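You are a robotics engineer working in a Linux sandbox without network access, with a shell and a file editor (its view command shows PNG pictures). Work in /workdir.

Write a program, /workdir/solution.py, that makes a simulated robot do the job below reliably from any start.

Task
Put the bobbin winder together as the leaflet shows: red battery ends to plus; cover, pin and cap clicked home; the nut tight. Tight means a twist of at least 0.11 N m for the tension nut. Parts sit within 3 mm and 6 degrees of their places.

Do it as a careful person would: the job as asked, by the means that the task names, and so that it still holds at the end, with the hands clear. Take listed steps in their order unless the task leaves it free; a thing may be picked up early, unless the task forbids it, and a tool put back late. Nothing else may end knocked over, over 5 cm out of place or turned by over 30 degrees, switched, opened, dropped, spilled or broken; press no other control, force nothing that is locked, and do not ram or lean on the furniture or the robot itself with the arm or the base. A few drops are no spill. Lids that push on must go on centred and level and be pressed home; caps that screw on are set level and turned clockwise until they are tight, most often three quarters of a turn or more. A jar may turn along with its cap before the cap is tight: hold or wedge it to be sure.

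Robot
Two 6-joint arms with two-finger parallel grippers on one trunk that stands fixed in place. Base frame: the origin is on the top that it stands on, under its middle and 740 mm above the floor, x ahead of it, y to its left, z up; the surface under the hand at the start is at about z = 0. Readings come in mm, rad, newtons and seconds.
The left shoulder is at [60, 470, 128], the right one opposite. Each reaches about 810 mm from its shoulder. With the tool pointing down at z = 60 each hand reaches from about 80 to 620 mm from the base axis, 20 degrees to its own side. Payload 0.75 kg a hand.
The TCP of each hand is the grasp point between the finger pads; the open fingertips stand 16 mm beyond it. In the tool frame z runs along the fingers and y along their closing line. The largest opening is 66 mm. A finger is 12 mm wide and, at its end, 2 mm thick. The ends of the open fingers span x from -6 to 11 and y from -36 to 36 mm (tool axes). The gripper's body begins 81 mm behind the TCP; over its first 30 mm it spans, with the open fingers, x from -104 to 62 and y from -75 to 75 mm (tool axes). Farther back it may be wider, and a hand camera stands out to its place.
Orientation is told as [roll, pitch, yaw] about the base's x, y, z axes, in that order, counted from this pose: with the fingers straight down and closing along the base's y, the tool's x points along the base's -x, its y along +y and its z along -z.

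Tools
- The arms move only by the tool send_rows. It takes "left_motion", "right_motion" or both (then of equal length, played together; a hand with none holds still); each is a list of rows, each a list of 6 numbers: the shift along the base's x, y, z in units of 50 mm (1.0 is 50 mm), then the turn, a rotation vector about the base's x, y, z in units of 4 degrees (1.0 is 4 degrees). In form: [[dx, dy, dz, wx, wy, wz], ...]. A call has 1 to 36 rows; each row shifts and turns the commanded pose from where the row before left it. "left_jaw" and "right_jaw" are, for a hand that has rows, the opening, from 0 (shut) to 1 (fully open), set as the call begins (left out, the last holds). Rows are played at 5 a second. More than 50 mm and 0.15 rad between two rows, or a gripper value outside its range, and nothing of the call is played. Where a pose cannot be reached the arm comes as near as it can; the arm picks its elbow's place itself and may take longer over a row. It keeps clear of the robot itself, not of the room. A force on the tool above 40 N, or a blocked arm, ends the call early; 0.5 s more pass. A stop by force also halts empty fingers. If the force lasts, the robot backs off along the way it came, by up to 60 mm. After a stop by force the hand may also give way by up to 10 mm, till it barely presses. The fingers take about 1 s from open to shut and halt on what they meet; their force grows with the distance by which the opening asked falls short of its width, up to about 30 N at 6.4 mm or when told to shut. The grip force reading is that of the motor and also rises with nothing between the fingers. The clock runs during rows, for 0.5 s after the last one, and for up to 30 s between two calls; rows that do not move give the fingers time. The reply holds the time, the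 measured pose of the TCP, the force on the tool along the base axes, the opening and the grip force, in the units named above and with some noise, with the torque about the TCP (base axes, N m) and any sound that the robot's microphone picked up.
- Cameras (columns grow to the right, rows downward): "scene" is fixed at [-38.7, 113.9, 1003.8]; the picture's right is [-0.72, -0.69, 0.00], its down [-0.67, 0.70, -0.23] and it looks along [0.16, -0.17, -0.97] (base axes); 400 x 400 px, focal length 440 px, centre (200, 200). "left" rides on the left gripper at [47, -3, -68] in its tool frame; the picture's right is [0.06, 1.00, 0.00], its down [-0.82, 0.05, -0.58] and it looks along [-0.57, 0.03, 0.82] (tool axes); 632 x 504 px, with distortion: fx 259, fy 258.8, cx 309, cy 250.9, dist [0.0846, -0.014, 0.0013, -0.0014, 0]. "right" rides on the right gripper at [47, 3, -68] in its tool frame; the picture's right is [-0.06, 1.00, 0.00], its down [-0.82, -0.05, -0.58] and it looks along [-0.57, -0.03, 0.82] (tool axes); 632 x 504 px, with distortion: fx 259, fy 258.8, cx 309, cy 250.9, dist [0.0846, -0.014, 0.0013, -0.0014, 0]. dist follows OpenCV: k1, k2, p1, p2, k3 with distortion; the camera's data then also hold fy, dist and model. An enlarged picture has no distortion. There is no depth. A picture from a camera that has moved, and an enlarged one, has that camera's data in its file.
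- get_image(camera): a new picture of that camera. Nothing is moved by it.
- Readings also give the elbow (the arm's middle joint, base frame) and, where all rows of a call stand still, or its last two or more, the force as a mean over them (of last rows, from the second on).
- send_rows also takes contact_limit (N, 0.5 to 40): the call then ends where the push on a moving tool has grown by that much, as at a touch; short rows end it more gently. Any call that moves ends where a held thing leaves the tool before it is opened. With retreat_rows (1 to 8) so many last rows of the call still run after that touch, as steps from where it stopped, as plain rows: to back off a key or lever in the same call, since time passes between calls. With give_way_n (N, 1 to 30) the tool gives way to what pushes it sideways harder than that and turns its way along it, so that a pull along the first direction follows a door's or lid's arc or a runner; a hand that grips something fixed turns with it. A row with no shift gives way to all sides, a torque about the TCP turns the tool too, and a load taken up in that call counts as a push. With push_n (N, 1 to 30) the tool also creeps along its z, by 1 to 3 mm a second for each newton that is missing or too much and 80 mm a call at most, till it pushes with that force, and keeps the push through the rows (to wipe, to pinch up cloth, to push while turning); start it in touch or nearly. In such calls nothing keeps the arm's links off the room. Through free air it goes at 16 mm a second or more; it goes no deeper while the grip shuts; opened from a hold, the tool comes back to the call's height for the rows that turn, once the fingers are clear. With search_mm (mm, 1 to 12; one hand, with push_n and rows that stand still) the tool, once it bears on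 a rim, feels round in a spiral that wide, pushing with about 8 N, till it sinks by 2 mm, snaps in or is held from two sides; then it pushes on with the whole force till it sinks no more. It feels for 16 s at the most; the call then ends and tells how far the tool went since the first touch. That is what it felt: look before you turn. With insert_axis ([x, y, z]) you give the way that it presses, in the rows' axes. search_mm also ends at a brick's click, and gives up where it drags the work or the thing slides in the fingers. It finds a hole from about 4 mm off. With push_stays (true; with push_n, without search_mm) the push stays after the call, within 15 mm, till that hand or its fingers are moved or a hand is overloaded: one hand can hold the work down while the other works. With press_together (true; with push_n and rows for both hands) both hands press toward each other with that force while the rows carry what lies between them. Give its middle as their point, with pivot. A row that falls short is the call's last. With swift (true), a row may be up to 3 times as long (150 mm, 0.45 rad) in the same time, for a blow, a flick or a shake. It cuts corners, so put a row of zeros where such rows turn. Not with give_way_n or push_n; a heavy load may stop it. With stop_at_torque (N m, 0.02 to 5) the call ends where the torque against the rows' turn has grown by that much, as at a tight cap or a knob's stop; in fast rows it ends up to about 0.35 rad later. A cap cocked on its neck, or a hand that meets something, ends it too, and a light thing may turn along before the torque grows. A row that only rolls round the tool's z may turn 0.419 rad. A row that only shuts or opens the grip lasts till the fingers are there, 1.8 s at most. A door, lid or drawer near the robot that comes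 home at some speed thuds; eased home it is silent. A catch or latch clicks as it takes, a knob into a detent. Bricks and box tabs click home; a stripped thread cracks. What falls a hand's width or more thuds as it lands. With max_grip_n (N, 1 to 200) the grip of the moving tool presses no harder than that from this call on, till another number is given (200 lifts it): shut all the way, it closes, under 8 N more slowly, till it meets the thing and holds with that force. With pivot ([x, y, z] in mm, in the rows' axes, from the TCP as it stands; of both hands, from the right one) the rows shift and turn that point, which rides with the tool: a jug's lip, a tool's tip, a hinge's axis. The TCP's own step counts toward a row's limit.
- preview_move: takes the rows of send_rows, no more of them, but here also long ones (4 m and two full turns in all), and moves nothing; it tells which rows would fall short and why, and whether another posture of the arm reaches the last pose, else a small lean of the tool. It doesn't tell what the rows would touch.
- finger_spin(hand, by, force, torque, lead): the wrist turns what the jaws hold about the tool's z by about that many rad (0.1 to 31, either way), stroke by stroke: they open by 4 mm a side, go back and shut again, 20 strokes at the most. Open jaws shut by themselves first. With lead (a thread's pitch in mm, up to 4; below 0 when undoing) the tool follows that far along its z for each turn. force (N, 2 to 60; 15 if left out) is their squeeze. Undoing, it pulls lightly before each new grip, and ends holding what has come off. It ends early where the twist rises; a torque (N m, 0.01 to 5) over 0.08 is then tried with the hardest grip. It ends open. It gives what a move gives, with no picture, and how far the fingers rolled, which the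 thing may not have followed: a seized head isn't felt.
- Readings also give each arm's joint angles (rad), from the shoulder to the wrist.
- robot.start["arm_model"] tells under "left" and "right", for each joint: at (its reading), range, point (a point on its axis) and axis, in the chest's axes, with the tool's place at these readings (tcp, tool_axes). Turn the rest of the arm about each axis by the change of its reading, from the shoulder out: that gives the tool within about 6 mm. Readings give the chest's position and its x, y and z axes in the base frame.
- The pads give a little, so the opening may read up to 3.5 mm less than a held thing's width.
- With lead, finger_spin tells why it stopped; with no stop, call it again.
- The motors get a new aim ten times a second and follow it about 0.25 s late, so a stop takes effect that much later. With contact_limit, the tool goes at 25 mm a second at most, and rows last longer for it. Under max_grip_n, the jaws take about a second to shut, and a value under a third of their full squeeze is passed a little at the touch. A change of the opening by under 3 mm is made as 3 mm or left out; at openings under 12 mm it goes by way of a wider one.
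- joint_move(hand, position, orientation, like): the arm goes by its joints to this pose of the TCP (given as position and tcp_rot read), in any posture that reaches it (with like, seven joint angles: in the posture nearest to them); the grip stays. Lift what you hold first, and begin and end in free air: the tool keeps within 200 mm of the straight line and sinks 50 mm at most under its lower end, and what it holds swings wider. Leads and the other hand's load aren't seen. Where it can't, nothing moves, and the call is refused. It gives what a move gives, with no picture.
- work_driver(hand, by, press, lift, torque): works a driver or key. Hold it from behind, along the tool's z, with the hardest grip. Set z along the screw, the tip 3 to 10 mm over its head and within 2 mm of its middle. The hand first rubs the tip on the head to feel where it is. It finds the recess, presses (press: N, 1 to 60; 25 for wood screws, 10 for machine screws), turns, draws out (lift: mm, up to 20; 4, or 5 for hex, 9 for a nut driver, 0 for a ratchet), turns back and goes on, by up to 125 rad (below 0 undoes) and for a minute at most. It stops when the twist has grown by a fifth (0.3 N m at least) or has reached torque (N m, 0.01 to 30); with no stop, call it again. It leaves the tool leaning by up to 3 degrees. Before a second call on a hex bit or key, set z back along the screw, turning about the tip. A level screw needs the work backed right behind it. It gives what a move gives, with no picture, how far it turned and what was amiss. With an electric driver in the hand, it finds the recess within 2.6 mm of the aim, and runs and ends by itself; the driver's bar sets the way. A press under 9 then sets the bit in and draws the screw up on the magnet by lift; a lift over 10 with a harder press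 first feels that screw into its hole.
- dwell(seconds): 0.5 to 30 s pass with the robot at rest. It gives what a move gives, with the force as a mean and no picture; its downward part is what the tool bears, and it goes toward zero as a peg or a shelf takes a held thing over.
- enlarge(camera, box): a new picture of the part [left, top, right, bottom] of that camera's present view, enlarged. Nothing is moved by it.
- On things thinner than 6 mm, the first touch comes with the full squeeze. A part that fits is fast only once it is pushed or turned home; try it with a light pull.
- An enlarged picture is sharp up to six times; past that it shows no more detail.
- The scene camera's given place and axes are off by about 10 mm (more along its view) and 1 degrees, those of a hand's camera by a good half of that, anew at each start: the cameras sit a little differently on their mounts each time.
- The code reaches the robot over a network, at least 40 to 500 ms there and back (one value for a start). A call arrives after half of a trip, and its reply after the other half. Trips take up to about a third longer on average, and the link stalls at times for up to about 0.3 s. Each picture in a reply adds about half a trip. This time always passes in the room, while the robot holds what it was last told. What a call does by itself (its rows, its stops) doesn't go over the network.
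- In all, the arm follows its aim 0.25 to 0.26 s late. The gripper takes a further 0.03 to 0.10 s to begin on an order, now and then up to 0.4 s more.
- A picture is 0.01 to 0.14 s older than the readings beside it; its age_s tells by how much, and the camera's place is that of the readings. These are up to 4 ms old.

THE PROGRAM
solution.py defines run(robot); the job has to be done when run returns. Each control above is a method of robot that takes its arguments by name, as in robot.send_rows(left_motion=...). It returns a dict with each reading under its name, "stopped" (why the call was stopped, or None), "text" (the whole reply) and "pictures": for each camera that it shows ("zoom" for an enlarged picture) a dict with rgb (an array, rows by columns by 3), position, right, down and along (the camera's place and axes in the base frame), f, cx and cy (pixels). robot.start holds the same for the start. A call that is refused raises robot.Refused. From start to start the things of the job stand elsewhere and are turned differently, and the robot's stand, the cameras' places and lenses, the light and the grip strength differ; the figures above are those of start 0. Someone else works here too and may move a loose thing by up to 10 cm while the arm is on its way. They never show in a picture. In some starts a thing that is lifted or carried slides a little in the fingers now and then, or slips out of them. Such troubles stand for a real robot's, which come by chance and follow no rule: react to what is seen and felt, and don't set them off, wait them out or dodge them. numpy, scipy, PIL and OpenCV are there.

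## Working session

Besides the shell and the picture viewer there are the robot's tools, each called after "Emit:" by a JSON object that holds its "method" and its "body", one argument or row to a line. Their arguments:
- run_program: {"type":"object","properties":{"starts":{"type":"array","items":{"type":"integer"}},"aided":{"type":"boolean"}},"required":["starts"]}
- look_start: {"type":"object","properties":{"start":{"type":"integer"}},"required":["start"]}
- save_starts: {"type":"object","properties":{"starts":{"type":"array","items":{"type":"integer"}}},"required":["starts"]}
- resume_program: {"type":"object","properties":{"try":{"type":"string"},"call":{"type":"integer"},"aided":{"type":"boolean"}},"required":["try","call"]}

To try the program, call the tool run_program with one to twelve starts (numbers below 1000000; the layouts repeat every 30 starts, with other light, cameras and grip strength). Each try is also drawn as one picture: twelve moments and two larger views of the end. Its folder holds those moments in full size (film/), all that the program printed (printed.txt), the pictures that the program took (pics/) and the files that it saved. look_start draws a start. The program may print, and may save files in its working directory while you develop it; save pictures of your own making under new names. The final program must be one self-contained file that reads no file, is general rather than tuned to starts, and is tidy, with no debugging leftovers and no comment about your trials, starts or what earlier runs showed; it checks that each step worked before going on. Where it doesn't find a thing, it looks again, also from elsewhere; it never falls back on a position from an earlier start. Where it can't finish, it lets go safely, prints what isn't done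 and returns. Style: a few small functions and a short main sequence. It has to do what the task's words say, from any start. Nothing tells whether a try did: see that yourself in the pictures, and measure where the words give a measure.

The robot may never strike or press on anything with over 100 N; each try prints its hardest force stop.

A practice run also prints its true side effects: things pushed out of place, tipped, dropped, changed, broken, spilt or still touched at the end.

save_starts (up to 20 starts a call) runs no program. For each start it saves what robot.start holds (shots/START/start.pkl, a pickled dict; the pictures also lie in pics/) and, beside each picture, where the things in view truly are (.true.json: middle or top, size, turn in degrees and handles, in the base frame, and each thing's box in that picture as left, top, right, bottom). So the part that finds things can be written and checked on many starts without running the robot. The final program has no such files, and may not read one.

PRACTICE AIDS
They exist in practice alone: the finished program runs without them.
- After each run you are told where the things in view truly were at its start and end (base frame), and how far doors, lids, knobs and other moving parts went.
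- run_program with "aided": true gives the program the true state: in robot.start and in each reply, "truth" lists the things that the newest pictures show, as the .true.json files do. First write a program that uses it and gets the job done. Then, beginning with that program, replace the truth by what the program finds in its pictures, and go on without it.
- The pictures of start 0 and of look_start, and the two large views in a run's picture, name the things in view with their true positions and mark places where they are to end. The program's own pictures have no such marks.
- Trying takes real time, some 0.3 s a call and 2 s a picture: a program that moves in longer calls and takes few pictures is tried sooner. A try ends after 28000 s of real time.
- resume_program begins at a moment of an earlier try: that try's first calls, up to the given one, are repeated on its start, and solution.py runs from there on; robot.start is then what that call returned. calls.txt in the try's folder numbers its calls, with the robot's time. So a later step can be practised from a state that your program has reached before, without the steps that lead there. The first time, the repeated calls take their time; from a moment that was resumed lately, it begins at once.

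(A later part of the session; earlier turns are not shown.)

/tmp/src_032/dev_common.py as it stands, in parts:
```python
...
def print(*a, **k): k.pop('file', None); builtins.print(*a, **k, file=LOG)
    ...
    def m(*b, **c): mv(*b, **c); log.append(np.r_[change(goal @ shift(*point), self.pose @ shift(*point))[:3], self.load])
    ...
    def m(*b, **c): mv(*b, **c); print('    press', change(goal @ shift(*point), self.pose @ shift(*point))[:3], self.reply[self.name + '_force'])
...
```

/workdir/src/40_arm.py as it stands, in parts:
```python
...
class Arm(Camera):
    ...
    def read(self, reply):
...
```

Emit:
{"method": "run_program", "body": {
  "starts": [77,78,79,81,82,83,84,87,89,90,102,103],
  "aided": false
}}

```text
start 77: the program ran to its end; ended at 1234 s after 727 calls; force stops 0; side effects: none; picture: runs/033_start77/film.png
truly, at the start (base frame, mm): bobbin winder body middle [267.0, 165.0, 42.0], turned -125.0 degrees; battery middle [240.0, -54.0, 15.0], turned 132.0 degrees; battery middle [185.0, -54.0, 15.0], turned 132.0 degrees; spool rest middle [366.0, -107.0, 19.0], turned -89.0 degrees; piecing thread spool middle [556.0, -239.0, 28.0], turned -170.0 degrees; tension disc middle [300.0, -43.0, 18.0], turned -89.0 degrees; tension disc middle [301.0, -93.0, 18.0], turned -89.0 degrees; large bobbin middle [302.0, -243.0, 20.0], turned -89.0 degrees; battery cover middle [212.0, -194.0, 18.0], turned -89.0 degrees; spool pin middle [367.0, -242.0, 57.0], turned -89.0 degrees; spool cap middle [411.0, -331.0, 8.0], turned 53.0 degrees; tension nut middle [259.0, -149.0, 16.0], turned -168.0 degrees; grey parts tray middle [276.0, -143.0, 13.0], turned -89.0 degrees; bobbin winder leaflet middle [582.0, 24.0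, 133.0], turned -91.0 degrees
truly, at the end (base frame, mm): bobbin winder body middle [266.0, 166.0, 42.0], turned -125.0 degrees; spool rest middle [321.0, 225.0, 54.0], turned -65.0 degrees; piecing thread spool middle [321.0, 225.0, 85.0], turned 155.0 degrees; tension disc middle [241.0, 190.0, 48.0], turned -95.0 degrees; tension disc middle [241.0, 190.0, 52.0], turned -81.0 degrees; tension spring middle [242.0, 189.0, 61.0], turned -139.0 degrees; large bobbin middle [195.0, 124.0, 52.0], turned -80.0 degrees; battery cover middle [273.0, 112.0, 46.0], turned 55.0 degrees; spool cap middle [321.0, 225.0, 121.0], turned 20.0 degrees; tension nut middle [242.0, 190.0, 75.0], turned -122.0 degrees; grey parts tray middle [276.0, -143.0, 13.0], turned -89.0 degrees

start 78: the program ran to its end; ended at 1813 s after 921 calls; force stops 1, the hardest at 42 N; side effects: none; picture: runs/033_start78/film.png
truly, at the start (base frame, mm): bobbin winder body middle [231.0, 109.0, 42.0], turned -93.0 degrees; battery middle [259.0, -150.0, 15.0], turned 164.0 degrees; battery middle [204.0, -150.0, 15.0], turned 164.0 degrees; spool rest middle [384.0, -205.0, 19.0], turned -90.0 degrees; piecing thread spool middle [384.0, -275.0, 36.0], turned -90.0 degrees; tension disc middle [319.0, -140.0, 18.0], turned -90.0 degrees; tension disc middle [319.0, -190.0, 18.0], turned -90.0 degrees; large bobbin middle [319.0, -340.0, 20.0], turned -90.0 degrees; battery cover middle [449.0, -257.0, 10.0], turned 85.0 degrees; spool pin middle [384.0, -340.0, 57.0], turned -90.0 degrees; spool cap middle [420.0, -34.0, 8.0], turned 156.0 degrees; tension nut middle [277.0, -271.0, 16.0], turned -170.0 degrees; grey parts tray middle [294.0, -240.0, 13.0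], turned -90.0 degrees; bobbin winder leaflet middle [579.0, -80.0, 133.0], turned -90.0 degrees
truly, at the end (base frame, mm): bobbin winder body middle [230.0, 110.0, 42.0], turned -94.0 degrees; spool rest middle [246.0, 189.0, 54.0], turned 161.0 degrees; piecing thread spool middle [246.0, 189.0, 85.0], turned -3.0 degrees; tension disc middle [197.0, 117.0, 48.0], turned -79.0 degrees; tension disc middle [197.0, 117.0, 52.0], turned -94.0 degrees; tension spring middle [197.0, 117.0, 61.0], turned 156.0 degrees; large bobbin middle [191.0, 37.0, 52.0], turned -94.0 degrees; battery cover middle [263.0, 67.0, 46.0], turned -94.0 degrees; spool cap middle [245.0, 189.0, 121.0], turned -46.0 degrees; tension nut middle [196.0, 117.0, 75.0], turned 177.0 degrees; grey parts tray middle [294.0, -240.0, 13.0], turned -90.0 degrees; bobbin winder leaflet middle [579.0, -80.0, 133.0], turned -90.0 degrees
426s c201 the cover has moved
464s c207 the cover is not where it was

start 79: the program ran to its end; ended at 1463 s after 840 calls; force stops 0; side effects: none; picture: runs/033_start79/film.png
truly, at the start (base frame, mm): bobbin winder body middle [192.0, 147.0, 42.0], turned -84.0 degrees; battery middle [155.0, -55.0, 15.0], turned 141.0 degrees; battery middle [100.0, -56.0, 15.0], turned 141.0 degrees; spool rest middle [281.0, -109.0, 19.0], turned -89.0 degrees; piecing thread spool middle [328.0, 139.0, 28.0], turned -23.0 degrees; tension disc middle [215.0, -45.0, 18.0], turned -89.0 degrees; tension disc middle [215.0, -94.0, 18.0], turned -89.0 degrees; large bobbin middle [217.0, -244.0, 20.0], turned -89.0 degrees; battery cover middle [127.0, -196.0, 18.0], turned -89.0 degrees; spool pin middle [282.0, -244.0, 57.0], turned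 -89.0 degrees; spool cap middle [333.0, -191.0, 15.0], turned 120.0 degrees; tension nut middle [217.0, -194.0, 16.0], turned -89.0 degrees; bobbin winder leaflet middle [473.0, 56.0, 133.0], turned -90.0 degrees; grey parts tray middle [191.0, -145.0, 13.0], turned -89.0 degrees
truly, at the end (base frame, mm): bobbin winder body middle [191.0, 147.0, 42.0], turned -85.0 degrees; spool rest middle [193.0, 227.0, 54.0], turned 111.0 degrees; piecing thread spool middle [193.0, 228.0, 85.0], turned 164.0 degrees; tension disc middle [157.0, 149.0, 48.0], turned -129.0 degrees; tension disc middle [157.0, 149.0, 52.0], turned -129.0 degrees; tension spring middle [156.0, 150.0, 61.0], turned 127.0 degrees; large bobbin middle [164.0, 69.0, 52.0], turned 155.0 degrees; battery cover middle [230.0, 111.0, 46.0], turned 95.0 degrees; spool cap middle [193.0, 227.0, 121.0], turned 179.0 degrees; tension nut middle [156.0, 149.0, 75.0], turned 44.0 degrees; grey parts tray middle [191.0, -145.0, 13.0], turned -89.0 degrees; bobbin winder leaflet middle [473.0, 56.0, 133.0], turned -90.0 degrees
527s c296 the spool is not where it was

start 81: the program ran to its end; ended at 1325 s after 783 calls; force stops 0; side effects: none; picture: runs/033_start81/film.png
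truly, at the start (base frame, mm): bobbin winder body middle [179.0, 196.0, 42.0], turned 134.0 degrees; battery middle [167.0, -53.0, 15.0], turned 161.0 degrees; battery middle [112.0, -50.0, 15.0], turned 161.0 degrees; spool rest middle [289.0, -116.0, 19.0], turned -93.0 degrees; piecing thread spool middle [284.0, -185.0, 36.0], turned -93.0 degrees; tension disc middle [228.0, -47.0, 18.0], turned -93.0 degrees; tension disc middle [225.0, -97.0, 18.0], turned -93.0 degrees; large bobbin middle [216.0, -246.0, 20.0], turned -93.0 degrees; battery cover middle [124.0, -152.0, 18.0], turned 80.0 degrees; spool pin middle [280.0, -250.0, 57.0], turned -93.0 degrees; spool cap middle [340.0, -49.0, 16.0], turned -179.0 degrees; tension nut middle [219.0, -196.0, 16.0], turned -93.0 degrees; bobbin winder leaflet middle [473.0, 41.0, 133.0], turned -91.0 degrees; grey parts tray middle [197.0, -145.0, 13.0], turned -93.0 degrees
truly, at the end (base frame, mm): bobbin winder body middle [178.0, 198.0, 42.0], turned 135.0 degrees; spool rest middle [228.0, 134.0, 54.0], turned -90.0 degrees; piecing thread spool middle [228.0, 134.0, 85.0], turned -20.0 degrees; tension disc middle [206.0, 219.0, 48.0], turned -15.0 degrees; tension disc middle [206.0, 218.0, 52.0], turned -90.0 degrees; large bobbin middle [149.0, 275.0, 52.0], turned -135.0 degrees; battery cover middle [125.0, 201.0, 46.0], turned 135.0 degrees; spool cap middle [228.0, 134.0, 121.0], turned -63.0 degrees; tension nut middle [206.0, 218.0, 75.0], turned 140.0 degrees; grey parts tray middle [196.0, -145.0, 13.0], turned -93.0 degrees; bobbin winder leaflet middle [473.0, 41.0, 133.0], turned -91.0 degrees

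start 82: the program ran to its end; ended at 1249 s after 762 calls; force stops 0; side effects: none; picture: runs/033_start82/film.png
truly, at the start (base frame, mm): bobbin winder body middle [186.0, 193.0, 42.0], turned -89.0 degrees; battery middle [209.0, -50.0, 15.0], turned -175.0 degrees; battery middle [154.0, -50.0, 15.0], turned -175.0 degrees; spool rest middle [334.0, -105.0, 19.0], turned -90.0 degrees; piecing thread spool middle [387.0, -317.0, 28.0], turned -137.0 degrees; tension disc middle [269.0, -40.0, 18.0], turned -90.0 degrees; tension disc middle [269.0, -90.0, 18.0], turned -90.0 degrees; tension spring middle [270.0, -124.0, 15.0], turned 22.0 degrees; large bobbin middle [269.0, -240.0, 20.0], turned -90.0 degrees; battery cover middle [86.0, -218.0, 10.0], turned 92.0 degrees; spool pin middle [334.0, -240.0, 57.0], turned -90.0 degrees; spool cap middle [342.0, -14.0, 21.0], turned -117.0 degrees; tension nut middle [296.0, -189.0, 16.0], turned 22.0 degrees; bobbin winder leaflet middle [512.0, 72.0, 133.0], turned -95.0 degrees; grey parts tray middle [244.0, -140.0, 13.0], turned -90.0 degrees
truly, at the end (base frame, mm): bobbin winder body middle [183.0, 195.0, 42.0], turned -91.0 degrees; spool rest middle [194.0, 275.0, 54.0], turned -91.0 degrees; piecing thread spool middle [194.0, 275.0, 85.0], turned -32.0 degrees; large bobbin middle [147.0, 121.0, 52.0], turned -46.0 degrees; battery cover middle [218.0, 155.0, 46.0], turned 89.0 degrees; spool cap middle [194.0, 275.0, 121.0], turned -69.0 degrees; tension nut middle [149.0, 201.0, 75.0], turned 135.0 degrees; grey parts tray middle [244.0, -140.0, 13.0], turned -90.0 degrees; bobbin winder leaflet middle [512.0, 72.0, 133.0], turned -95.0 degrees

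start 83: the program ran to its end; ended at 1368 s after 701 calls; force stops 0; side effects: none; picture: runs/033_start83/film.png
truly, at the start (base frame, mm): bobbin winder body middle [208.0, 211.0, 42.0], turned -133.0 degrees; battery middle [249.0, -55.0, 15.0], turned 141.0 degrees; battery middle [194.0, -55.0, 15.0], turned 141.0 degrees; spool rest middle [374.0, -110.0, 19.0], turned -90.0 degrees; piecing thread spool middle [405.0, 53.0, 28.0], turned -30.0 degrees; tension disc middle [309.0, -45.0, 18.0], turned -90.0 degrees; tension disc middle [309.0, -95.0, 18.0], turned -90.0 degrees; tension spring middle [267.0, -116.0, 15.0], turned -28.0 degrees; large bobbin middle [308.0, -245.0, 20.0], turned -90.0 degrees; battery cover middle [218.0, -195.0, 18.0], turned -90.0 degrees; spool pin middle [373.0, -245.0, 57.0], turned -90.0 degrees; spool cap middle [371.0, -176.0, 16.0], turned -34.0 degrees; tension nut middle [308.0, -195.0, 16.0], turned -90.0 degrees; grey parts tray middle [284.0, -145.0, 13.0], turned -90.0 degrees; bobbin winder leaflet middle [565.0, 19.0, 133.0], turned -87.0 degrees
truly, at the end (base frame, mm): bobbin winder body middle [300.0, 187.0, 42.0], turned -129.0 degrees; spool rest middle [359.0, 242.0, 54.0], turned -69.0 degrees; piecing thread spool middle [359.0, 242.0, 85.0], turned 5.0 degrees; tension disc middle [277.0, 213.0, 48.0], turned -25.0 degrees; tension disc middle [277.0, 212.0, 52.0], turned 110.0 degrees; tension spring middle [277.0, 213.0, 61.0], turned -9.0 degrees; large bobbin middle [226.0, 150.0, 52.0], turned -159.0 degrees; battery cover middle [303.0, 133.0, 46.0], turned 51.0 degrees; spool cap middle [359.0, 242.0, 121.0], turned 37.0 degrees; tension nut middle [277.0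, 212.0, 75.0], turned -42.0 degrees; grey parts tray middle [283.0, -144.0, 13.0], turned -90.0 degrees

start 84: the program ran to its end; ended at 1324 s after 871 calls; force stops 0; side effects: none; picture: runs/033_start84/film.png
truly, at the start (base frame, mm): bobbin winder body middle [165.0, 171.0, 42.0], turned -176.0 degrees; battery middle [209.0, -50.0, 15.0], turned 158.0 degrees; battery middle [154.0, -50.0, 15.0], turned 158.0 degrees; spool rest middle [334.0, -105.0, 19.0], turned -90.0 degrees; piecing thread spool middle [92.0, -138.0, 28.0], turned -109.0 degrees; tension disc middle [269.0, -40.0, 18.0], turned -90.0 degrees; tension disc middle [269.0, -90.0, 18.0], turned -90.0 degrees; tension spring middle [243.0, -142.0, 15.0], turned 23.0 degrees; large bobbin middle [269.0, -240.0, 20.0], turned -90.0 degrees; battery cover middle [179.0, -190.0, 18.0], turned -90.0 degrees; spool pin middle [334.0, -240.0, 57.0], turned -90.0 degrees; spool cap middle [334.0, -40.0, 23.0], turned -90.0 degrees; tension nut middle [247.0, -186.0, 16.0], turned -177.0 degrees; bobbin winder leaflet middle [530.0, 15.0, 133.0], turned -91.0 degrees; grey parts tray middle [244.0, -140.0, 13.0], turned -90.0 degrees
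truly, at the end (base frame, mm): bobbin winder body middle [166.0, 173.0, 42.0], turned -176.0 degrees; spool rest middle [247.0, 169.0, 54.0], turned -86.0 degrees; piecing thread spool middle [247.0, 169.0, 85.0], turned 165.0 degrees; tension disc middle [169.0, 208.0, 48.0], turned -161.0 degrees; tension disc middle [169.0, 208.0, 52.0], turned -59.0 degrees; tension spring middle [169.0, 209.0, 61.0], turned 18.0 degrees; large bobbin middle [89.0, 202.0, 52.0], turned -71.0 degrees; battery cover middle [128.0, 135.0, 46.0], turned 3.0 degrees; spool cap middle [247.0, 169.0, 121.0], turned -104.0 degrees; tension nut middle [169.0, 208.0, 75.0], turned 41.0 degrees; grey parts tray middle [244.0, -139.0, 13.0], turned -90.0 degrees; bobbin winder leaflet middle [530.0, 15.0, 133.0], turned -91.0 degrees
242s c165 the second battery is not where it was
340s c221 the left arm cannot go straight there
346s c223 the second battery cannot be brought there as it is held

start 87: the program ran to its end; ended at 1266 s after 785 calls; force stops 1, the hardest at 40 N; side effects: none; picture: runs/033_start87/film.png
truly, at the start (base frame, mm): bobbin winder body middle [154.0, 189.0, 42.0], turned -98.0 degrees; battery middle [159.0, -50.0, 15.0], turned 133.0 degrees; battery middle [104.0, -50.0, 15.0], turned 133.0 degrees; spool rest middle [284.0, -105.0, 19.0], turned -90.0 degrees; piecing thread spool middle [298.0, -364.0, 28.0], turned 128.0 degrees; tension disc middle [219.0, -40.0, 18.0], turned -90.0 degrees; tension disc middle [219.0, -90.0, 18.0], turned -90.0 degrees; tension spring middle [183.0, -131.0, 15.0], turned -11.0 degrees; large bobbin middle [219.0, -240.0, 20.0], turned -90.0 degrees; battery cover middle [129.0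, -190.0, 18.0], turned -90.0 degrees; spool pin middle [284.0, -240.0, 57.0], turned -90.0 degrees; spool cap middle [293.0, 141.0, 8.0], turned 136.0 degrees; tension nut middle [219.0, -190.0, 16.0], turned -90.0 degrees; bobbin winder leaflet middle [458.0, -16.0, 133.0], turned -86.0 degrees; grey parts tray middle [194.0, -140.0, 13.0], turned -90.0 degrees
truly, at the end (base frame, mm): bobbin winder body middle [176.0, 218.0, 42.0], turned -113.0 degrees; spool rest middle [216.0, 288.0, 54.0], turned -83.0 degrees; piecing thread spool middle [216.0, 288.0, 85.0], turned -133.0 degrees; tension disc middle [147.0, 236.0, 48.0], turned -99.0 degrees; tension disc middle [146.0, 236.0, 52.0], turned 67.0 degrees; tension spring middle [146.0, 236.0, 61.0], turned -175.0 degrees; large bobbin middle [115.0, 162.0, 52.0], turned -53.0 degrees; battery cover middle [193.0, 167.0, 46.0], turned 68.0 degrees; spool cap middle [216.0, 288.0, 121.0], turned -169.0 degrees; tension nut middle [146.0, 235.0, 75.0], turned -74.0 degrees; grey parts tray middle [194.0, -140.0, 13.0], turned -90.0 degrees; bobbin winder leaflet middle [458.0, -16.0, 133.0], turned -86.0 degrees

start 89: the program ran to its end; ended at 1919 s after 1328 calls; force stops 0; side effects: none; picture: runs/033_start89/film.png
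truly, at the start (base frame, mm): bobbin winder body middle [162.0, 147.0, 42.0], turned 75.0 degrees; battery middle [158.0, -111.0, 15.0], turned 172.0 degrees; battery middle [103.0, -113.0, 15.0], turned 172.0 degrees; spool rest middle [285.0, -160.0, 19.0], turned -88.0 degrees; piecing thread spool middle [306.0, 91.0, 28.0], turned 63.0 degrees; tension disc middle [218.0, -98.0, 18.0], turned -88.0 degrees; tension disc middle [220.0, -148.0, 18.0], turned -88.0 degrees; tension spring middle [203.0, -191.0, 15.0], turned -79.0 degrees; large bobbin middle [226.0, -298.0, 20.0], turned -88.0 degrees; battery cover middle [134.0, -252.0, 18.0], turned -88.0 degrees; spool pin middle [291.0, -295.0, 57.0], turned -88.0 degrees; spool cap middle [286.0, -65.0, 19.0], turned 85.0 degrees; tension nut middle [243.0, -231.0, 16.0], turned 53.0 degrees; grey parts tray middle [197.0, -199.0, 13.0], turned -88.0 degrees; bobbin winder leaflet middle [478.0, -67.0, 133.0], turned -93.0 degrees
truly, at the end (base frame, mm): bobbin winder body middle [163.0, 148.0, 42.0], turned 75.0 degrees; spool rest middle [132.0, 73.0, 54.0], turned -120.0 degrees; piecing thread spool middle [132.0, 74.0, 85.0], turned 3.0 degrees; tension disc middle [194.0, 135.0, 48.0], turned -75.0 degrees; tension disc middle [195.0, 135.0, 52.0], turned -165.0 degrees; tension spring middle [195.0, 135.0, 61.0], turned 118.0 degrees; large bobbin middle [215.0, 212.0, 52.0], turned 90.0 degrees; battery cover middle [138.0, 196.0, 46.0], turned -104.0 degrees; spool cap middle [133.0, 74.0, 121.0], turned -48.0 degrees; tension nut middle [194.0, 135.0, 75.0], turned -27.0 degrees; grey parts tray middle [197.0, -198.0, 13.0], turned -87.0 degrees; bobbin winder leaflet middle [478.0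, -67.0, 133.0], turned -93.0 degrees
409s c304 the first battery does not go into its seat
419s c309 the left arm cannot go straight there
765s c554 the second battery does not go into its seat
982s c706 the cover has moved

start 90: the program ran to its end; ended at 1290 s after 781 calls; force stops 0; side effects: none; picture: runs/033_start90/film.png
truly, at the start (base frame, mm): bobbin winder body middle [186.0, 194.0, 42.0], turned 137.0 degrees; battery middle [159.0, -50.0, 15.0], turned 116.0 degrees; battery middle [104.0, -50.0, 15.0], turned 116.0 degrees; spool rest middle [284.0, -105.0, 19.0], turned -90.0 degrees; piecing thread spool middle [358.0, -263.0, 28.0], turned 8.0 degrees; tension disc middle [219.0, -40.0, 18.0], turned -90.0 degrees; tension disc middle [219.0, -90.0, 18.0], turned -90.0 degrees; large bobbin middle [219.0, -240.0, 20.0], turned -90.0 degrees; battery cover middle [129.0, -190.0, 18.0], turned -90.0 degrees; spool pin middle [284.0, -240.0, 57.0], turned -90.0 degrees; spool cap middle [112.0, -300.0, 13.0], turned -151.0 degrees; tension nut middle [219.0, -190.0, 16.0], turned -90.0 degrees; bobbin winder leaflet middle [451.0, 4.0, 133.0], turned -92.0 degrees; grey parts tray middle [194.0, -140.0, 13.0], turned -90.0 degrees
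truly, at the end (base frame, mm): bobbin winder body middle [187.0, 196.0, 42.0], turned 138.0 degrees; spool rest middle [238.0, 135.0, 54.0], turned 63.0 degrees; piecing thread spool middle [238.0, 135.0, 85.0], turned -80.0 degrees; tension disc middle [213.0, 217.0, 48.0], turned 33.0 degrees; tension disc middle [213.0, 217.0, 52.0], turned -12.0 degrees; tension spring middle [212.0, 218.0, 61.0], turned 33.0 degrees; large bobbin middle [154.0, 272.0, 52.0], turned -147.0 degrees; battery cover middle [133.0, 196.0, 46.0], turned -42.0 degrees; spool cap middle [239.0, 135.0, 121.0], turned -43.0 degrees; tension nut middle [213.0, 218.0, 75.0], turned 114.0 degrees; grey parts tray middle [194.0, -139.0, 13.0], turned -90.0 degrees; bobbin winder leaflet middle [451.0, 4.0, 133.0], turned -92.0 degrees

start 102: the program ran to its end; ended at 2093 s after 1242 calls; force stops 0; side effects: none; picture: runs/033_start102/film.png
truly, at the start (base frame, mm): bobbin winder body middle [236.0, 201.0, 42.0], turned -172.0 degrees; battery middle [209.0, -50.0, 15.0], turned 163.0 degrees; battery middle [154.0, -50.0, 15.0], turned 163.0 degrees; spool rest middle [334.0, -105.0, 19.0], turned -90.0 degrees; piecing thread spool middle [356.0, -377.0, 28.0], turned 26.0 degrees; tension disc middle [269.0, -40.0, 18.0], turned -90.0 degrees; tension disc middle [269.0, -90.0, 18.0], turned -90.0 degrees; tension spring middle [229.0, -116.0, 15.0], turned 116.0 degrees; large bobbin middle [269.0, -240.0, 20.0], turned -90.0 degrees; battery cover middle [179.0, -190.0, 18.0], turned -90.0 degrees; spool pin middle [334.0, -240.0, 57.0], turned -90.0 degrees; spool cap middle [327.0, -12.0, 18.0], turned -54.0 degrees; tension nut middle [230.0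, -189.0, 16.0], turned -69.0 degrees; grey parts tray middle [244.0, -140.0, 13.0], turned -90.0 degrees; bobbin winder leaflet middle [522.0, 37.0, 133.0], turned -88.0 degrees
truly, at the end (base frame, mm): bobbin winder body middle [235.0, 202.0, 42.0], turned -172.0 degrees; spool rest middle [316.0, 203.0, 54.0], turned -82.0 degrees; piecing thread spool middle [316.0, 204.0, 85.0], turned 94.0 degrees; tension disc middle [236.0, 236.0, 48.0], turned -123.0 degrees; tension disc middle [236.0, 237.0, 52.0], turned -51.0 degrees; tension spring middle [236.0, 237.0, 61.0], turned -70.0 degrees; large bobbin middle [157.0, 226.0, 52.0], turned -22.0 degrees; battery cover middle [201.0, 161.0, 46.0], turned 8.0 degrees; spool cap middle [316.0, 204.0, 121.0], turned 166.0 degrees; tension nut middle [236.0, 237.0, 75.0], turned 97.0 degrees; grey parts tray middle [244.0, -139.0, 13.0], turned -90.0 degrees; bobbin winder leaflet middle [522.0, 37.0, 133.0], turned -88.0 degrees
268s c148 the second battery is not where it was
1081s c638 the first disc does not go into its seat

start 103: the program ran to its end; ended at 1428 s after 926 calls; force stops 0; side effects: none; picture: runs/033_start103/film.png
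truly, at the start (base frame, mm): bobbin winder body middle [184.0, 179.0, 42.0], turned -179.0 degrees; battery middle [214.0, -59.0, 15.0], turned 140.0 degrees; battery middle [159.0, -61.0, 15.0], turned 140.0 degrees; spool rest middle [340.0, -112.0, 19.0], turned -89.0 degrees; piecing thread spool middle [4.0, -113.0, 28.0], turned -155.0 degrees; tension disc middle [274.0, -48.0, 18.0], turned -89.0 degrees; tension disc middle [275.0, -98.0, 18.0], turned -89.0 degrees; tension spring middle [289.0, -130.0, 15.0], turned -17.0 degrees; large bobbin middle [278.0, -248.0, 20.0], turned -89.0 degrees; battery cover middle [212.0, -216.0, 18.0], turned -113.0 degrees; spool pin middle [343.0, -246.0, 57.0], turned -89.0 degrees; spool cap middle [365.0, 85.0, 8.0], turned 2.0 degrees; tension nut middle [277.0, -198.0, 16.0], turned -89.0 degrees; bobbin winder leaflet middle [517.0, 70.0, 133.0], turned -93.0 degrees; grey parts tray middle [251.0, -149.0, 13.0], turned -89.0 degrees
truly, at the end (base frame, mm): bobbin winder body middle [140.0, 175.0, 42.0], turned 170.0 degrees; spool rest middle [218.0, 150.0, 54.0], turned -70.0 degrees; piecing thread spool middle [218.0, 150.0, 85.0], turned 166.0 degrees; tension disc middle [151.0, 208.0, 48.0], turned -101.0 degrees; tension disc middle [152.0, 208.0, 52.0], turned -86.0 degrees; large bobbin middle [72.0, 222.0, 52.0], turned 20.0 degrees; battery cover middle [95.0, 147.0, 46.0], turned -10.0 degrees; spool cap middle [218.0, 150.0, 121.0], turned 66.0 degrees; tension nut middle [152.0, 208.0, 75.0], turned 86.0 degrees; grey parts tray middle [251.0, -149.0, 13.0], turned -89.0 degrees; bobbin winder leaflet middle [517.0, 70.0, 133.0], turned -93.0 degrees
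511s c314 the cover did not click
```

```bash
cd /workdir; for s in 77 78 79 81 82 83 84 87 89 90 102 103; do echo "$s: $(grep -c 'heard.*click' runs/033_start$s/log.txt) clicks; $(grep -h 'put together\|Stopped' runs/033_start$s/log.txt); tq $(grep ' roll ' runs/033_start$s/log.txt | tail -6 | sed 's/.*tq=\([-0-9.]*\).*/\1/' | tr '\n' ' ')"; done; grep -h "heard" runs/033*/log.txt | sed 's/.*\(heard[^]]*\).*/\1/' | sed 's/[0-9.]* s/X s/g' | sort | uniq -c; for s in 78 87; do grep -B6 -A3 "stopped in" runs/033_start$s/log.txt | cut -c1-300; echo; done
```

```text
77: 0 clicks; The bobbin winder is put together.; tq 0.16 0.17 0.21 0.28 0.20 0.27 
78: 0 clicks; The bobbin winder is put together.; tq 0.15 0.17 0.16 0.21 0.22 0.27 
79: 0 clicks; The bobbin winder is put together.; tq 0.19 0.12 0.19 0.20 0.23 0.27 
81: 0 clicks; The bobbin winder is put together.; tq 0.20 0.24 0.23 0.25 0.29 0.32 
82: 0 clicks; The bobbin winder is put together.; tq 0.18 0.20 0.17 0.18 0.19 0.23 
83: 0 clicks; The bobbin winder is put together.; tq 0.14 0.18 0.20 0.21 0.21 0.21 
84: 0 clicks; The bobbin winder is put together.; tq 0.17 0.18 0.18 0.22 0.22 0.28 
87: 0 clicks; The bobbin winder is put together.; tq 0.16 0.18 0.20 0.20 0.22 0.23 
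89: 0 clicks; The bobbin winder is put together.; tq 0.15 0.16 0.21 0.24 0.26 0.23 
90: 0 clicks; The bobbin winder is put together.; tq 0.12 0.17 0.21 0.19 0.25 0.26 
102: 0 clicks; The bobbin winder is put together.; tq 0.18 0.20 0.21 0.21 0.21 0.23 
103: 0 clicks; The bobbin winder is put together.; tq 0.21 0.21 0.21 0.27 0.24 0.29 
     36 heard:X snap'
    lower l (-0.6,0.6,17.1|2) (0.1,0.5,13.7|2) (0.5,-0.0,12.2|2) (0.1,0.3,10.4|1) (0.5,0.1,8.7|2) (0.4,0.3,7.0|3) (0.3,0.1,6.5|12)
    lower l (-0.4,1.1,17.5|2) (0.3,0.5,13.1|2) (0.5,0.1,10.9|2) (0.7,0.3,7.4|0) (0.8,0.8,3.3|4) (1.3,0.2,1.1|4) (1.4,-0.1,0.5|5) (1.2,0.1,-0.2|8) (1.3,-0.1,-0.5|14)
    press [ 0.31  0.09 -0.66] [-1.4, 4.1, 15.5]
    press [ 0.16 -0.03 -0.68] [-1.8, 5.7, 22.5]
    press [-0.14 -0.06 -0.56] [-2.5, 5.7, 21.8]
    press [ 0.07 -0.27 -0.71] [-3.8, 10.2, 30.4]
    ! l 624 297 ['stopped in row 1 (left hand): the force on the tool passed its limit at 42 N (the readings are from after the stop); the commanded pose is now the measured one']
SETBACK the left arm was stopped
    lower l (1.8,-3.0,18.2|2) (0.1,-1.0,14.2|1) (0.2,-1.2,13.5|3) (0.3,-0.5,10.9|3) (0.0,0.6,7.7|3)
    press [-0.81  3.47  2.57] [-2.7, 2.4, 3.7]
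--
    roll 2.88 z=67.3 tq=0.01 w=25.7 True
    roll -2.89 z=66.9 tq=0.00 w=33.7 True
    roll 2.88 z=66.7 tq=0.04 w=25.6 True
    roll -2.89 z=66.9 tq=-0.01 w=33.6 True
    roll 2.88 z=66.7 tq=0.10 w=25.6 True
    roll -2.88 z=66.6 tq=-0.02 w=33.6 True
    ! l 1663 835 ['stopped in row 3 (left hand): the torque grew by the amount asked; the commanded pose is now the measured one']
SETBACK the left arm was stopped
    roll -2.73 z=66.6 tq=-0.08 w=25.8 False
    roll -2.75 z=67.5 tq=-0.01 w=33.8 True

  [047] measure_held l cover q=0.95 s=0.8 at (201.3,167.6,91.3) tilt 0.4 d=(0,0,0,0.1,0,0)
  [048] measure_body l  q=0.92 s=0.1 at (180.3,216.4,0.5) tilt 0.3 d=(0,0,0.3,0.1,0,0)
    lower l (0.6,1.0,18.2|3) (0.1,0.8,13.9|3) (-0.0,0.9,13.8|3) (0.1,0.3,11.9|2) (-0.4,-0.0,11.0|2) (-0.4,-0.7,8.4|2) (0.1,-1.3,6.4|2) (-0.3,-1.4,3.6|3) (-0.1,-1.5,1.6|9) (-0.0,-1.6,1.4|16)
    press [-0.12 -1.42  1.38] [-0.4, 0.7, 17.1]
    ! l 485 277 ['heard: snap']
    press [-0.35 -1.12  0.49] [-1.1, 0.0, 31.1]
    ! l 486 278 ['stopped in row 2 (left hand): the force on the tool passed its limit at 40 N (the readings are from after the stop); the commanded pose is now the measured one']
SETBACK the left arm was stopped
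  [049] measure l cover q=0.99 s=0.9 at (200.3,167.1,36.9) tilt 0.3 d=(-0.7,0.1,0.1,0,0,0.1)
install cover  t=490 cpu=106 call=281
--
    roll 2.88 z=69.4 tq=0.06 w=25.6 True
    roll -2.88 z=69.6 tq=-0.00 w=33.5 True
    roll 2.88 z=69.2 tq=0.04 w=25.9 True
    roll -2.89 z=69.0 tq=0.05 w=33.8 True
    roll 2.88 z=68.9 tq=0.06 w=25.6 True
    roll -2.89 z=69.2 tq=-0.04 w=33.5 True
    ! l 1138 699 ['stopped in row 3 (left hand): the torque grew by the amount asked; the commanded pose is now the measured one']
SETBACK the left arm was stopped
    roll -2.62 z=68.9 tq=-0.08 w=25.6 False
    roll -2.65 z=69.7 tq=0.03 w=33.8 True
```

```bash
cd /workdir; sed -n '/install second battery/,/install cover/p' runs/033_start78/log.txt | grep -v "^search\|width" | cut -c1-230 | tail -48
```

```text
install second battery  t=356 cpu=84 call=175
-- advance cover call 175 t=356
take relay right cover 6.6 lean 0 t=356 cpu=91
  [042] measure r cover q=0.59 s=0.7 at (453.4,-258.6,0) tilt 0.0 d=(-1.3,0.8,0,0,0,0)
    lower r (0.7,0.0,17.8|3) (-0.6,-0.6,2.0|3) (-0.3,-0.2,0.6|3)
-- advance cover call 186 t=386
  [043] measure_held r cover q=0.75 s=0.7 at (242.5,-61.7,40.2) tilt 0.4 d=(-0.1,0,0,0,0,0)
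    lower r (-0.1,0.1,12.0|2) (-0.3,-0.0,4.3|2) (0.1,0.1,3.2|7)
set_down right  t=405 cpu=93 call=195
-- advance cover call 195 t=405
take fit left cover 3.6 lean 0 t=405 cpu=93
  [044] measure l cover q=0.36 s=0.7 at (245.1,-80.9,0) tilt 0.0 d=(-3,21,0,0,0,0.3)
SETBACK the cover has moved
Trying again: the cover has moved.
-- advance cover call 202 t=431
take relay right cover 10.5 lean 0 t=431 cpu=111
  [045] measure r cover q=0.29 s=1.0 at (242.6,-85.7,0) tilt 0.0 d=(2.6,4.7,0,0,0,0.9)
SETBACK the cover is not where it was
Trying again: the cover is not where it was.
  [046] measure s cover q=0.09 s=1.0 at (233.2,-308.5,8) tilt 0.0 d=(15.7,-1.2,0,0,0,-0.4)
  [047] measure s cover q=0.51 s=1.0 at (168.5,-44.5,0) tilt 0.0 d=(0.6,-0.5,0,0,0,0.3)
-- advance cover call 232 t=481
take fit left cover 12.1 lean 30 t=481 cpu=133
  [048] measure l cover q=0.40 s=0.4 at (166.4,-43.3,0) tilt 0.0 d=(-2.2,1.1,0,0,0,-0.4)
    lower l (0.6,-0.0,17.5|2) (0.4,0.6,1.3|2) (0.2,0.4,-0.3|3)
-- advance cover call 245 t=543
  [049] measure_held l cover q=0.88 s=0.4 at (265.4,67.3,89.2) tilt 0.1 d=(-0.2,0,0,0.1,-0.1,0)
  [050] measure_body l  q=0.89 s=0.2 at (230,107.8,1.2) tilt 0.7 d=(-0.5,-0.9,1.2,0.3,0.7,0.2)
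    lower l (-1.2,0.3,18.4|2) (-0.8,0.1,14.3|2) (-0.7,0.1,13.1|2) (-0.8,0.4,10.9|2) (-0.6,0.4,8.7|2) (-0.7,-0.1,6.7|6) (-0.6,-0.1,6.5|12)
    lower l (-0.6,0.6,17.1|2) (0.1,0.5,13.7|2) (0.5,-0.0,12.2|2) (0.1,0.3,10.4|1) (0.5,0.1,8.7|2) (0.4,0.3,7.0|3) (0.3,0.1,6.5|12)
    lower l (-0.4,1.1,17.5|2) (0.3,0.5,13.1|2) (0.5,0.1,10.9|2) (0.7,0.3,7.4|0) (0.8,0.8,3.3|4) (1.3,0.2,1.1|4) (1.4,-0.1,0.5|5) (1.2,0.1,-0.2|8) (1.3,-0.1,-0.5|14)
    press [ 0.31  0.09 -0.66] [-1.4, 4.1, 15.5]
    press [ 0.16 -0.03 -0.68] [-1.8, 5.7, 22.5]
    press [-0.14 -0.06 -0.56] [-2.5, 5.7, 21.8]
    press [ 0.07 -0.27 -0.71] [-3.8, 10.2, 30.4]
    ! l 624 297 ['stopped in row 1 (left hand): the force on the tool passed its limit at 42 N (the readings are from after the stop); the commanded pose is now the measured one']
SETBACK the left arm was stopped
    lower l (1.8,-3.0,18.2|2) (0.1,-1.0,14.2|1) (0.2,-1.2,13.5|3) (0.3,-0.5,10.9|3) (0.0,0.6,7.7|3)
    press [-0.81  3.47  2.57] [-2.7, 2.4, 3.7]
    press [-0.81  2.68  2.25] [-2.1, 6.1, 14.2]
    ! l 658 316 ['heard: snap']
    press [-0.84  2.35  0.9 ] [-3.6, 8.5, 21.2]
  [051] measure l cover q=0.98 s=0.5 at (264.5,65.8,36.8) tilt 0.7 d=(0,0.5,-0.1,0,0,-0.9)
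install cover  t=660 cpu=135 call=318
```

```bash
cd /workdir; sed -n '/install second battery/,/install cover/p' runs/033_start103/log.txt | grep -v "^search\|width" | cut -c1-230 | tail -48
```

```text
install second battery  t=386 cpu=95 call=235
-- advance cover call 235 t=386
take relay right cover 1.8 lean 0 t=386 cpu=99
  [047] measure r cover q=0.90 s=1.0 at (220.1,-211,8.1) tilt 0.0 d=(1.3,0.1,0.2,0,0,0)
    lower r (-0.1,-0.1,17.4|2) (-0.3,0.1,1.8|2) (0.1,0.4,-0.3|3)
-- advance cover call 247 t=413
  [048] measure_held r cover q=0.77 s=0.8 at (242.3,37.3,41.6) tilt 0.3 d=(0.2,0,0,0.1,0.1,0)
    lower r (-1.0,-0.8,12.6|1) (-0.0,-0.4,3.4|2) (-0.2,0.3,1.2|6) (-0.1,0.4,1.0|6) (-0.1,0.6,1.0|8)
set_down right  t=430 cpu=101 call=258
-- advance cover call 258 t=430
take fit left cover 5.4 lean 0 t=430 cpu=102
  [049] measure l cover q=0.77 s=0.6 at (243.1,37.4,0.1) tilt 0.0 d=(-1.2,-0.8,0.1,0,0,-0.3)
    lower l (0.3,0.1,16.8|3) (-0.2,0.8,0.3|2)
-- advance cover call 269 t=454
  [050] measure_held l cover q=0.81 s=0.5 at (97.1,147.7,91.8) tilt 0.4 d=(0.1,0,0.1,0,0.2,0.1)
  [051] measure_body l  q=0.86 s=0.2 at (143.2,177.6,0.3) tilt 0.6 d=(-0.2,-0.5,-0.1,0.4,-0.4,0)
    lower l (0.3,0.5,17.8|2) (0.1,0.1,14.5|2) (0.3,-0.2,13.7|3) (0.3,-0.3,12.0|2) (0.4,0.0,10.2|3) (0.2,-0.3,8.9|2) (0.3,-0.3,7.4|2) (0.4,-0.5,4.4|3) (0.1,-0.0,1.4|4) (0.1,-0.6,1.0|6) (0.0,-1.0,0.1|10)
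    press [ 0.13 -1.01 -0.81] [-1.4, -2.8, 18.9]
    press [ 0.23 -1.   -0.9 ] [-0.9, -1.7, 28.0]
    press [ 0.26 -0.91 -1.04] [-1.2, -0.5, 32.9]
    lower l (-0.2,0.5,9.0|2) (-0.1,0.4,5.8|3) (-0.1,0.3,2.9|3) (-0.0,0.1,0.8|7) (-0.1,-0.1,0.1|12)
    press [-0.12 -0.22 -0.12] [1.5, -1.0, 21.7]
    press [-0.05 -0.18 -0.13] [0.8, -1.6, 24.2]
    press [-0.05 -0.34 -0.23] [1.1, 0.2, 34.5]
SETBACK the cover did not click
Trying again: the cover did not click.
-- advance cover call 315 t=516
take fit left cover 6.8 lean 10 t=516 cpu=104
  [052] measure l cover q=0.79 s=0.7 at (97.8,148.3,36) tilt 0.7 d=(-0.3,-0.1,0.2,0,0,1)
    lower l (-0.1,0.2,17.1|1) (-0.1,-0.1,1.9|2) (-0.3,0.2,-0.6|2)
-- advance cover call 324 t=528
  [053] measure_held l cover q=0.87 s=0.7 at (97.3,148.5,93.1) tilt 0.5 d=(0,0,0,0.1,0,0)
  [054] measure_body l  q=0.81 s=0.1 at (143.3,177.4,0.2) tilt 0.6 d=(-0.1,0.3,-0.1,0,0.1,0)
    lower l (-0.1,-0.2,18.2|3) (0.1,0.3,14.8|2) (0.3,0.0,13.3|3) (0.0,0.1,12.8|2) (0.2,0.1,11.5|2) (0.0,0.0,9.8|2) (0.4,0.2,7.5|2) (0.1,0.1,4.1|2) (-0.6,-0.1,1.7|1) (-0.6,-0.0,1.1|8) (-0.5,-0.5,0.8|12)
    ! l 550 346 ['heard: snap']
    press [-0.21 -0.42 -0.35] [2.3, -1.5, 17.2]
  [055] measure l cover q=1.00 s=0.8 at (96.8,148.6,36.7) tilt 0.6 d=(-1,-0.6,0.1,0,0,-0.1)
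install cover  t=554 cpu=106 call=349
```

```bash
cd /workdir; cat > /tmp/sn.py <<'E'
import glob,re,collections
out=collections.defaultdict(list)
for f in sorted(glob.glob('runs/03[0-3]_start*/log.txt')):
    L=open(f).read().split('\n'); part=None; seq=[]; top=False
    def flush():
        global seq
        if seq and any('p' in s for s in seq): out[part].append(f[5:-8].replace('_start','/')+':'+' '.join(s.strip('p') for s in seq))
        seq=[]
    for l in L:
        if l.startswith('-- advance'): flush(); part=l.split()[2]
        elif l.strip().startswith('lower'):
            flush(); m=re.findall(r'\|(-?\d+)\)',l); seq=['('+m[-1]+')'] if m else []
        elif l.strip().startswith('press'): seq.append('p%.0f'%float(l.split(',')[-1].strip(' ]')))
        elif 'snap' in l: seq.append('*')
        elif 'passed its limit' in l: seq.append('!')
    flush()
for k,v in out.items():
    print(k); print(' | '.join(x.split(':')[1] for x in v))
E
python /tmp/sn.py
```

```text
pin
(10) 13 14 * 14 | (10) * 9 | (12) * 11 | (12) 15 * 15 | (11) * 14 | (11) * 12 | (10) 14 * 14 | (10) * 11 | (14) * 13 | (13) 10 * 17 | (11) * 10 | (10) 14 * 12 | (12) 11 * 15 | (13) * 11 | (10) * 9 | (10) * 14 | (9) 14 * 17 | (13) * 11 | (13) * 11 | (10) 13 * 15 | (14) * 14 | (13) 12 * 13 | (12) 9 * 16 | (12) 14 * 17 | (13) 9 * 15 | (10) 12 10 * 18 | (13) * 10 | (10) * 9 | (12) 12 * 15 | (10) 12 * 11 | (10) * 11 | (10) 14 * 15 | (12) * 13 | (12) 13 * 11 | (10) * 12 | (9) * 10 | (9) 12 * 16 | (11) 14 * 16 | (12) 9 * 16 | (10) * 10 | (11) 14 * 11 | (10) * 10 | (10) * 12 | (10) 13 * 11 | (10) * 10 | (9) 15 * 16
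cap
(10) * 15 | (10) * 16 | (10) * 15 | (10) * 19 | (9) * 18 | (12) * 16 | (11) * 16 | (11) * 17 | (9) * 16 | (11) * 15 | (10) * 16 | (10) * 15 | (10) * 14 | (10) * 17 | (9) * 19 | (10) * 16 | (10) * 14 | (10) * 17 | (10) * 17 | (10) * 19 | (10) * 17 | (12) * 16 | (10) * 19 | (10) * 19 | (11) 12 * 16 | (10) * 14 | (10) * 18 | (10) * 16
cover
(11) * 18 | (12) 17 * 26 | (12) * 23 | (14) * 22 | (10) 16 * 24 | (14) * 24 | (12) 19 26 35 | (11) * 21 | (14) * 24 | (12) 18 * 30 ! | (12) * 16 | (14) 16 * 21 | (11) 15 * 25 | (11) 17 * 26 | (14) 13 * 25 | (10) 15 * 29 | (9) * 19 | (13) 16 * 22 | (12) 19 13 * 26 | (10) 16 * 26 | (12) 17 * 28 | (10) 16 * 25 | (13) * 16 | (12) 17 * 26 | (14) 13 * 27 | (12) 16 * 22 | (12) * 16 | (10) * 21 | (12) 15 * 23 | (11) 17 * 22 | (14) 13 * 16 ! | (11) * 19 | (14) * 17 | (10) 19 28 33 | (12) 22 24 34 | (12) * 17 | (11) 16 * 20 | (14) 16 22 22 30 ! | (3) 4 14 * 21 | (9) * 18 | (12) 17 * 21 | (12) 18 * 26 | (10) 16 * 19 | (14) 21 * 29 | (16) 17 * 31 ! | (11) 14 * 18 | (13) 15 * 19
```

```bash
cd /workdir; sed -n '/^survey/,/install second battery/p' runs/033_start89/log.txt | grep -v "^search\|width" | cut -c1-200 | awk '/lower l/{n++; if(n>4 && n<1000){print substr($0,1,10) substr($0,length($0)-50); next}} {print}' | tail -75
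```

```text
  [037] measure_body l  q=0.83 s=0.3 at (168.4,151,-0.1) tilt 0.2 d=(1.5,-0.7,-0.1,0.2,0,0.4)
    lower l (0.3,-0.7,16.6|2) (-0.1,0.1,12.5|2) (0.0,0.1,11.6|2) (0.1,-0.1,11.3|7)
    lower l (-0.2,-0.2,16.9|2) (0.1,-0.5,13.2|2) (0.1,-0.7,11.5|2) (0.1,-0.7,11.2|5) (0.1,-0.7,10.3|6) (0.3,-0.8,9.2|7)
    lower l (-0.2,-0.7,17.1|2) (-0.3,0.4,13.9|3) (-0.3,-0.0,11.9|3) (-0.4,-0.0,10.3|2) (-0.1,-0.4,9.3|3) (-0.0,-0.6,7.7|2) (-0.2,0.6,5.7|6)
    lower ) (-0.1,0.1,8.7|2) (0.1,0.0,7.1|4) (-0.3,0.3,6.4|8)
    lower (-0.4,-0.4,8.8|2) (0.3,-0.9,7.5|3) (0.8,-0.8,5.7|6)
    lower .1,-0.9,8.0|2) (-0.3,-0.5,6.0|7) (-0.0,-0.6,5.3|16)
    lower 0.5,-1.4,9.0|2) (-0.7,-0.7,7.2|3) (-0.6,-1.0,5.3|6)
    lower (-0.7,-0.3,9.7|2) (-1.0,0.5,8.1|4) (-0.9,0.0,5.2|6)
    lower -0.3,-0.7,9.6|6) (0.6,-1.7,7.0|4) (0.7,-1.8,4.6|11)
    lower 0.8,-0.3,7.9|3) (-1.0,0.2,4.8|6) (-1.1,-0.4,4.1|12)
    lower -0.7,-1.0,8.8|5) (1.0,-0.8,5.8|4) (1.0,-0.8,4.6|12)
SETBACK the first battery does not go into its seat
Trying again: the first battery does not go into its seat.
-- advance first battery call 306 t=417
  [038] measure_held l first battery q=0.89 s=0.8 at (134.5,169,90) tilt 9.4 d=(-0.8,0.1,2.4,-0.1,9,-0.1)
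SETBACK the left arm cannot go straight there
Trying again: the left arm cannot go straight there.
-- advance first battery call 311 t=426
  [039] measure_held l first battery q=0.99 s=0.8 at (268.6,0,38.8) tilt 11.1 d=(-0.2,0,-0.6,0.1,3.9,0.1)
    lower .7,-0.6,12.0|2) (-1.0,-0.5,3.6|2) (-0.5,-1.3,3.6|9)
set_down left  t=442 cpu=63 call=320
-- advance first battery call 320 t=442
take fit left first battery 3.3 lean 5 t=442 cpu=63
  [040] measure l first battery q=0.88 s=1.0 at (267.3,-4.3,0.2) tilt 0.0 d=(1.7,1.9,0.1,0,0,0.5)
    lower -0.1,0.5,14.0|2) (0.4,-0.3,1.7|2) (0.5,-0.4,-0.2|1)
-- advance first battery call 329 t=459
  [041] measure_held l first battery q=0.90 s=0.7 at (134,169.2,91) tilt 5.6 d=(-3.3,0.2,2.4,-0.1,2.3,-0.1)
  [042] measure_body l  q=0.80 s=0.2 at (168.4,151.5,0.5) tilt 0.1 d=(0.5,0.1,0.7,-0.1,0,0)
    lower (0.5,-0.9,2.3|4) (0.7,-0.7,0.9|5) (0.7,-0.6,0.4|12)
  [043] measure l first battery q=0.90 s=0.9 at (135.2,172.4,36.6) tilt 5.1 d=(-0.2,0.9,-0.1,0,0,0)
install first battery  t=498 cpu=65 call=357
-- advance second battery call 357 t=498
take relay right second battery 3.2 lean 10 t=498 cpu=69
  [044] measure r second battery q=0.89 s=1.0 at (110.1,-112.1,8.1) tilt 0.0 d=(-0.2,2.1,0.1,0,0,-0.2)
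    lower r (0.2,0.5,14.6|1) (-0.1,-0.1,1.5|2) (-0.1,-0.5,0.0|3)
-- advance second battery call 368 t=522
  [045] measure_held r second battery q=0.94 s=0.9 at (265.5,-0.8,33.8) tilt 0.6 d=(0.2,0.5,-5.1,0,0.1,0.1)
    lower r (-0.3,-0.2,11.3|2) (-0.4,0.2,3.3|1) (-0.6,-0.4,0.1|2) (-0.5,-0.4,0.0|7)
set_down right  t=539 cpu=70 call=378
-- advance second battery call 378 t=539
take fit left second battery 2.3 lean 0 t=539 cpu=71
  [046] measure l second battery q=0.79 s=1.0 at (263.5,0.2,0.1) tilt 0.0 d=(-0.6,2,0.1,0,0,-0.4)
    lower  (0.0,0.3,13.9|1) (0.2,-0.2,2.7|2) (0.2,-0.2,1.1|2)
-- advance second battery call 390 t=564
  [047] measure_held l second battery q=0.91 s=0.8 at (152.5,228.3,90.3) tilt 1.2 d=(3.3,-0.1,1.9,0.2,-1.2,0.1)
  [048] measure_body l  q=0.82 s=0.2 at (167.8,150.9,-0.2) tilt 0.2 d=(-0.7,0.4,-0.8,0.1,-0.1,0)
    lower (0.2,-0.3,11.4|5) (-0.0,0.2,10.3|6) (0.4,0.5,8.6|6)
    lower 0.1,-0.8,10.4|5) (0.1,-0.8,9.0|6) (0.4,-0.8,6.3|10)
    lower .1,-0.5,8.9|2) (-0.2,-0.2,7.4|4) (-0.1,-1.1,5.6|12)
    lower .1,-0.2,9.3|3) (-0.3,-0.5,7.8|4) (-0.7,-0.8,6.0|14)
    lower ) (0.3,0.2,9.5|4) (0.7,-0.4,8.6|4) (0.8,-0.9,6.0|8)
    lower 0.4,-0.1,9.4|3) (-0.3,-0.1,8.1|4) (-0.2,-0.1,6.7|7)
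    lower -0.2,-0.7,8.1|2) (0.1,-0.9,6.0|6) (0.0,-1.4,4.5|14)
    lower -0.1,-0.0,8.3|3) (-0.2,0.3,7.0|3) (-0.5,0.0,5.5|13)
    lower (0.8,-1.3,7.6|4) (0.9,-1.3,5.4|6) (1.1,-1.8,4.6|15)
    lower 0.8,-0.6,7.9|3) (-1.0,0.1,4.6|2) (-1.0,-0.3,3.8|11)
    lower -1.2,-0.2,9.2|3) (-0.7,-0.8,8.3|4) (0.4,-1.4,6.2|9)
SETBACK the second battery does not go into its seat
Trying again: the second battery does not go into its seat.
-- advance second battery call 556 t=773
  [049] measure_held l second battery q=0.87 s=0.8 at (147.3,225.1,88.2) tilt 12.0 d=(-0.8,0,1.9,-0.1,6.8,-0.4)
  [050] measure_body l  q=0.84 s=0.2 at (167.5,150.9,0.3) tilt 0.3 d=(-0.1,0.4,0.5,0.1,0,0.1)
    lower (0.6,-0.9,10.7|3) (0.4,-0.4,9.6|3) (0.3,-0.2,9.0|6)
    lower .0,-0.8,12.4|2) (0.3,-0.6,11.4|2) (0.3,-0.7,10.4|6)
    lower (0.1,-0.8,6.2|3) (0.4,-0.8,4.2|2) (0.6,-0.7,3.1|10)
    lower ) (0.2,-0.4,9.3|3) (0.1,-0.3,8.9|3) (0.1,0.3,8.0|7)
    lower  (0.0,-0.3,9.6|3) (-0.0,-0.1,8.6|5) (0.5,0.4,7.6|8)
    lower (0.5,-0.1,10.5|2) (0.5,-0.3,9.0|6) (0.3,-0.1,8.1|9)
    lower  (0.4,-1.2,8.8|3) (0.1,-1.7,7.2|4) (0.6,-1.7,4.8|6)
    lower  (-0.2,0.4,7.9|5) (-0.2,0.5,6.7|7) (0.4,0.6,6.0|13)
    lower  (0.8,-1.8,9.2|5) (1.3,-2.1,6.7|5) (1.8,-0.8,3.8|6)
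    lower .0,-0.3,6.3|2) (-0.2,-0.5,3.9|6) (-0.2,-0.9,2.8|15)
  [051] measure l second battery q=0.86 s=1.0 at (148.2,225.5,36.7) tilt 10.3 d=(-0.7,0.5,-0.1,0,0,0.1)
install second battery  t=924 cpu=74 call=681
```

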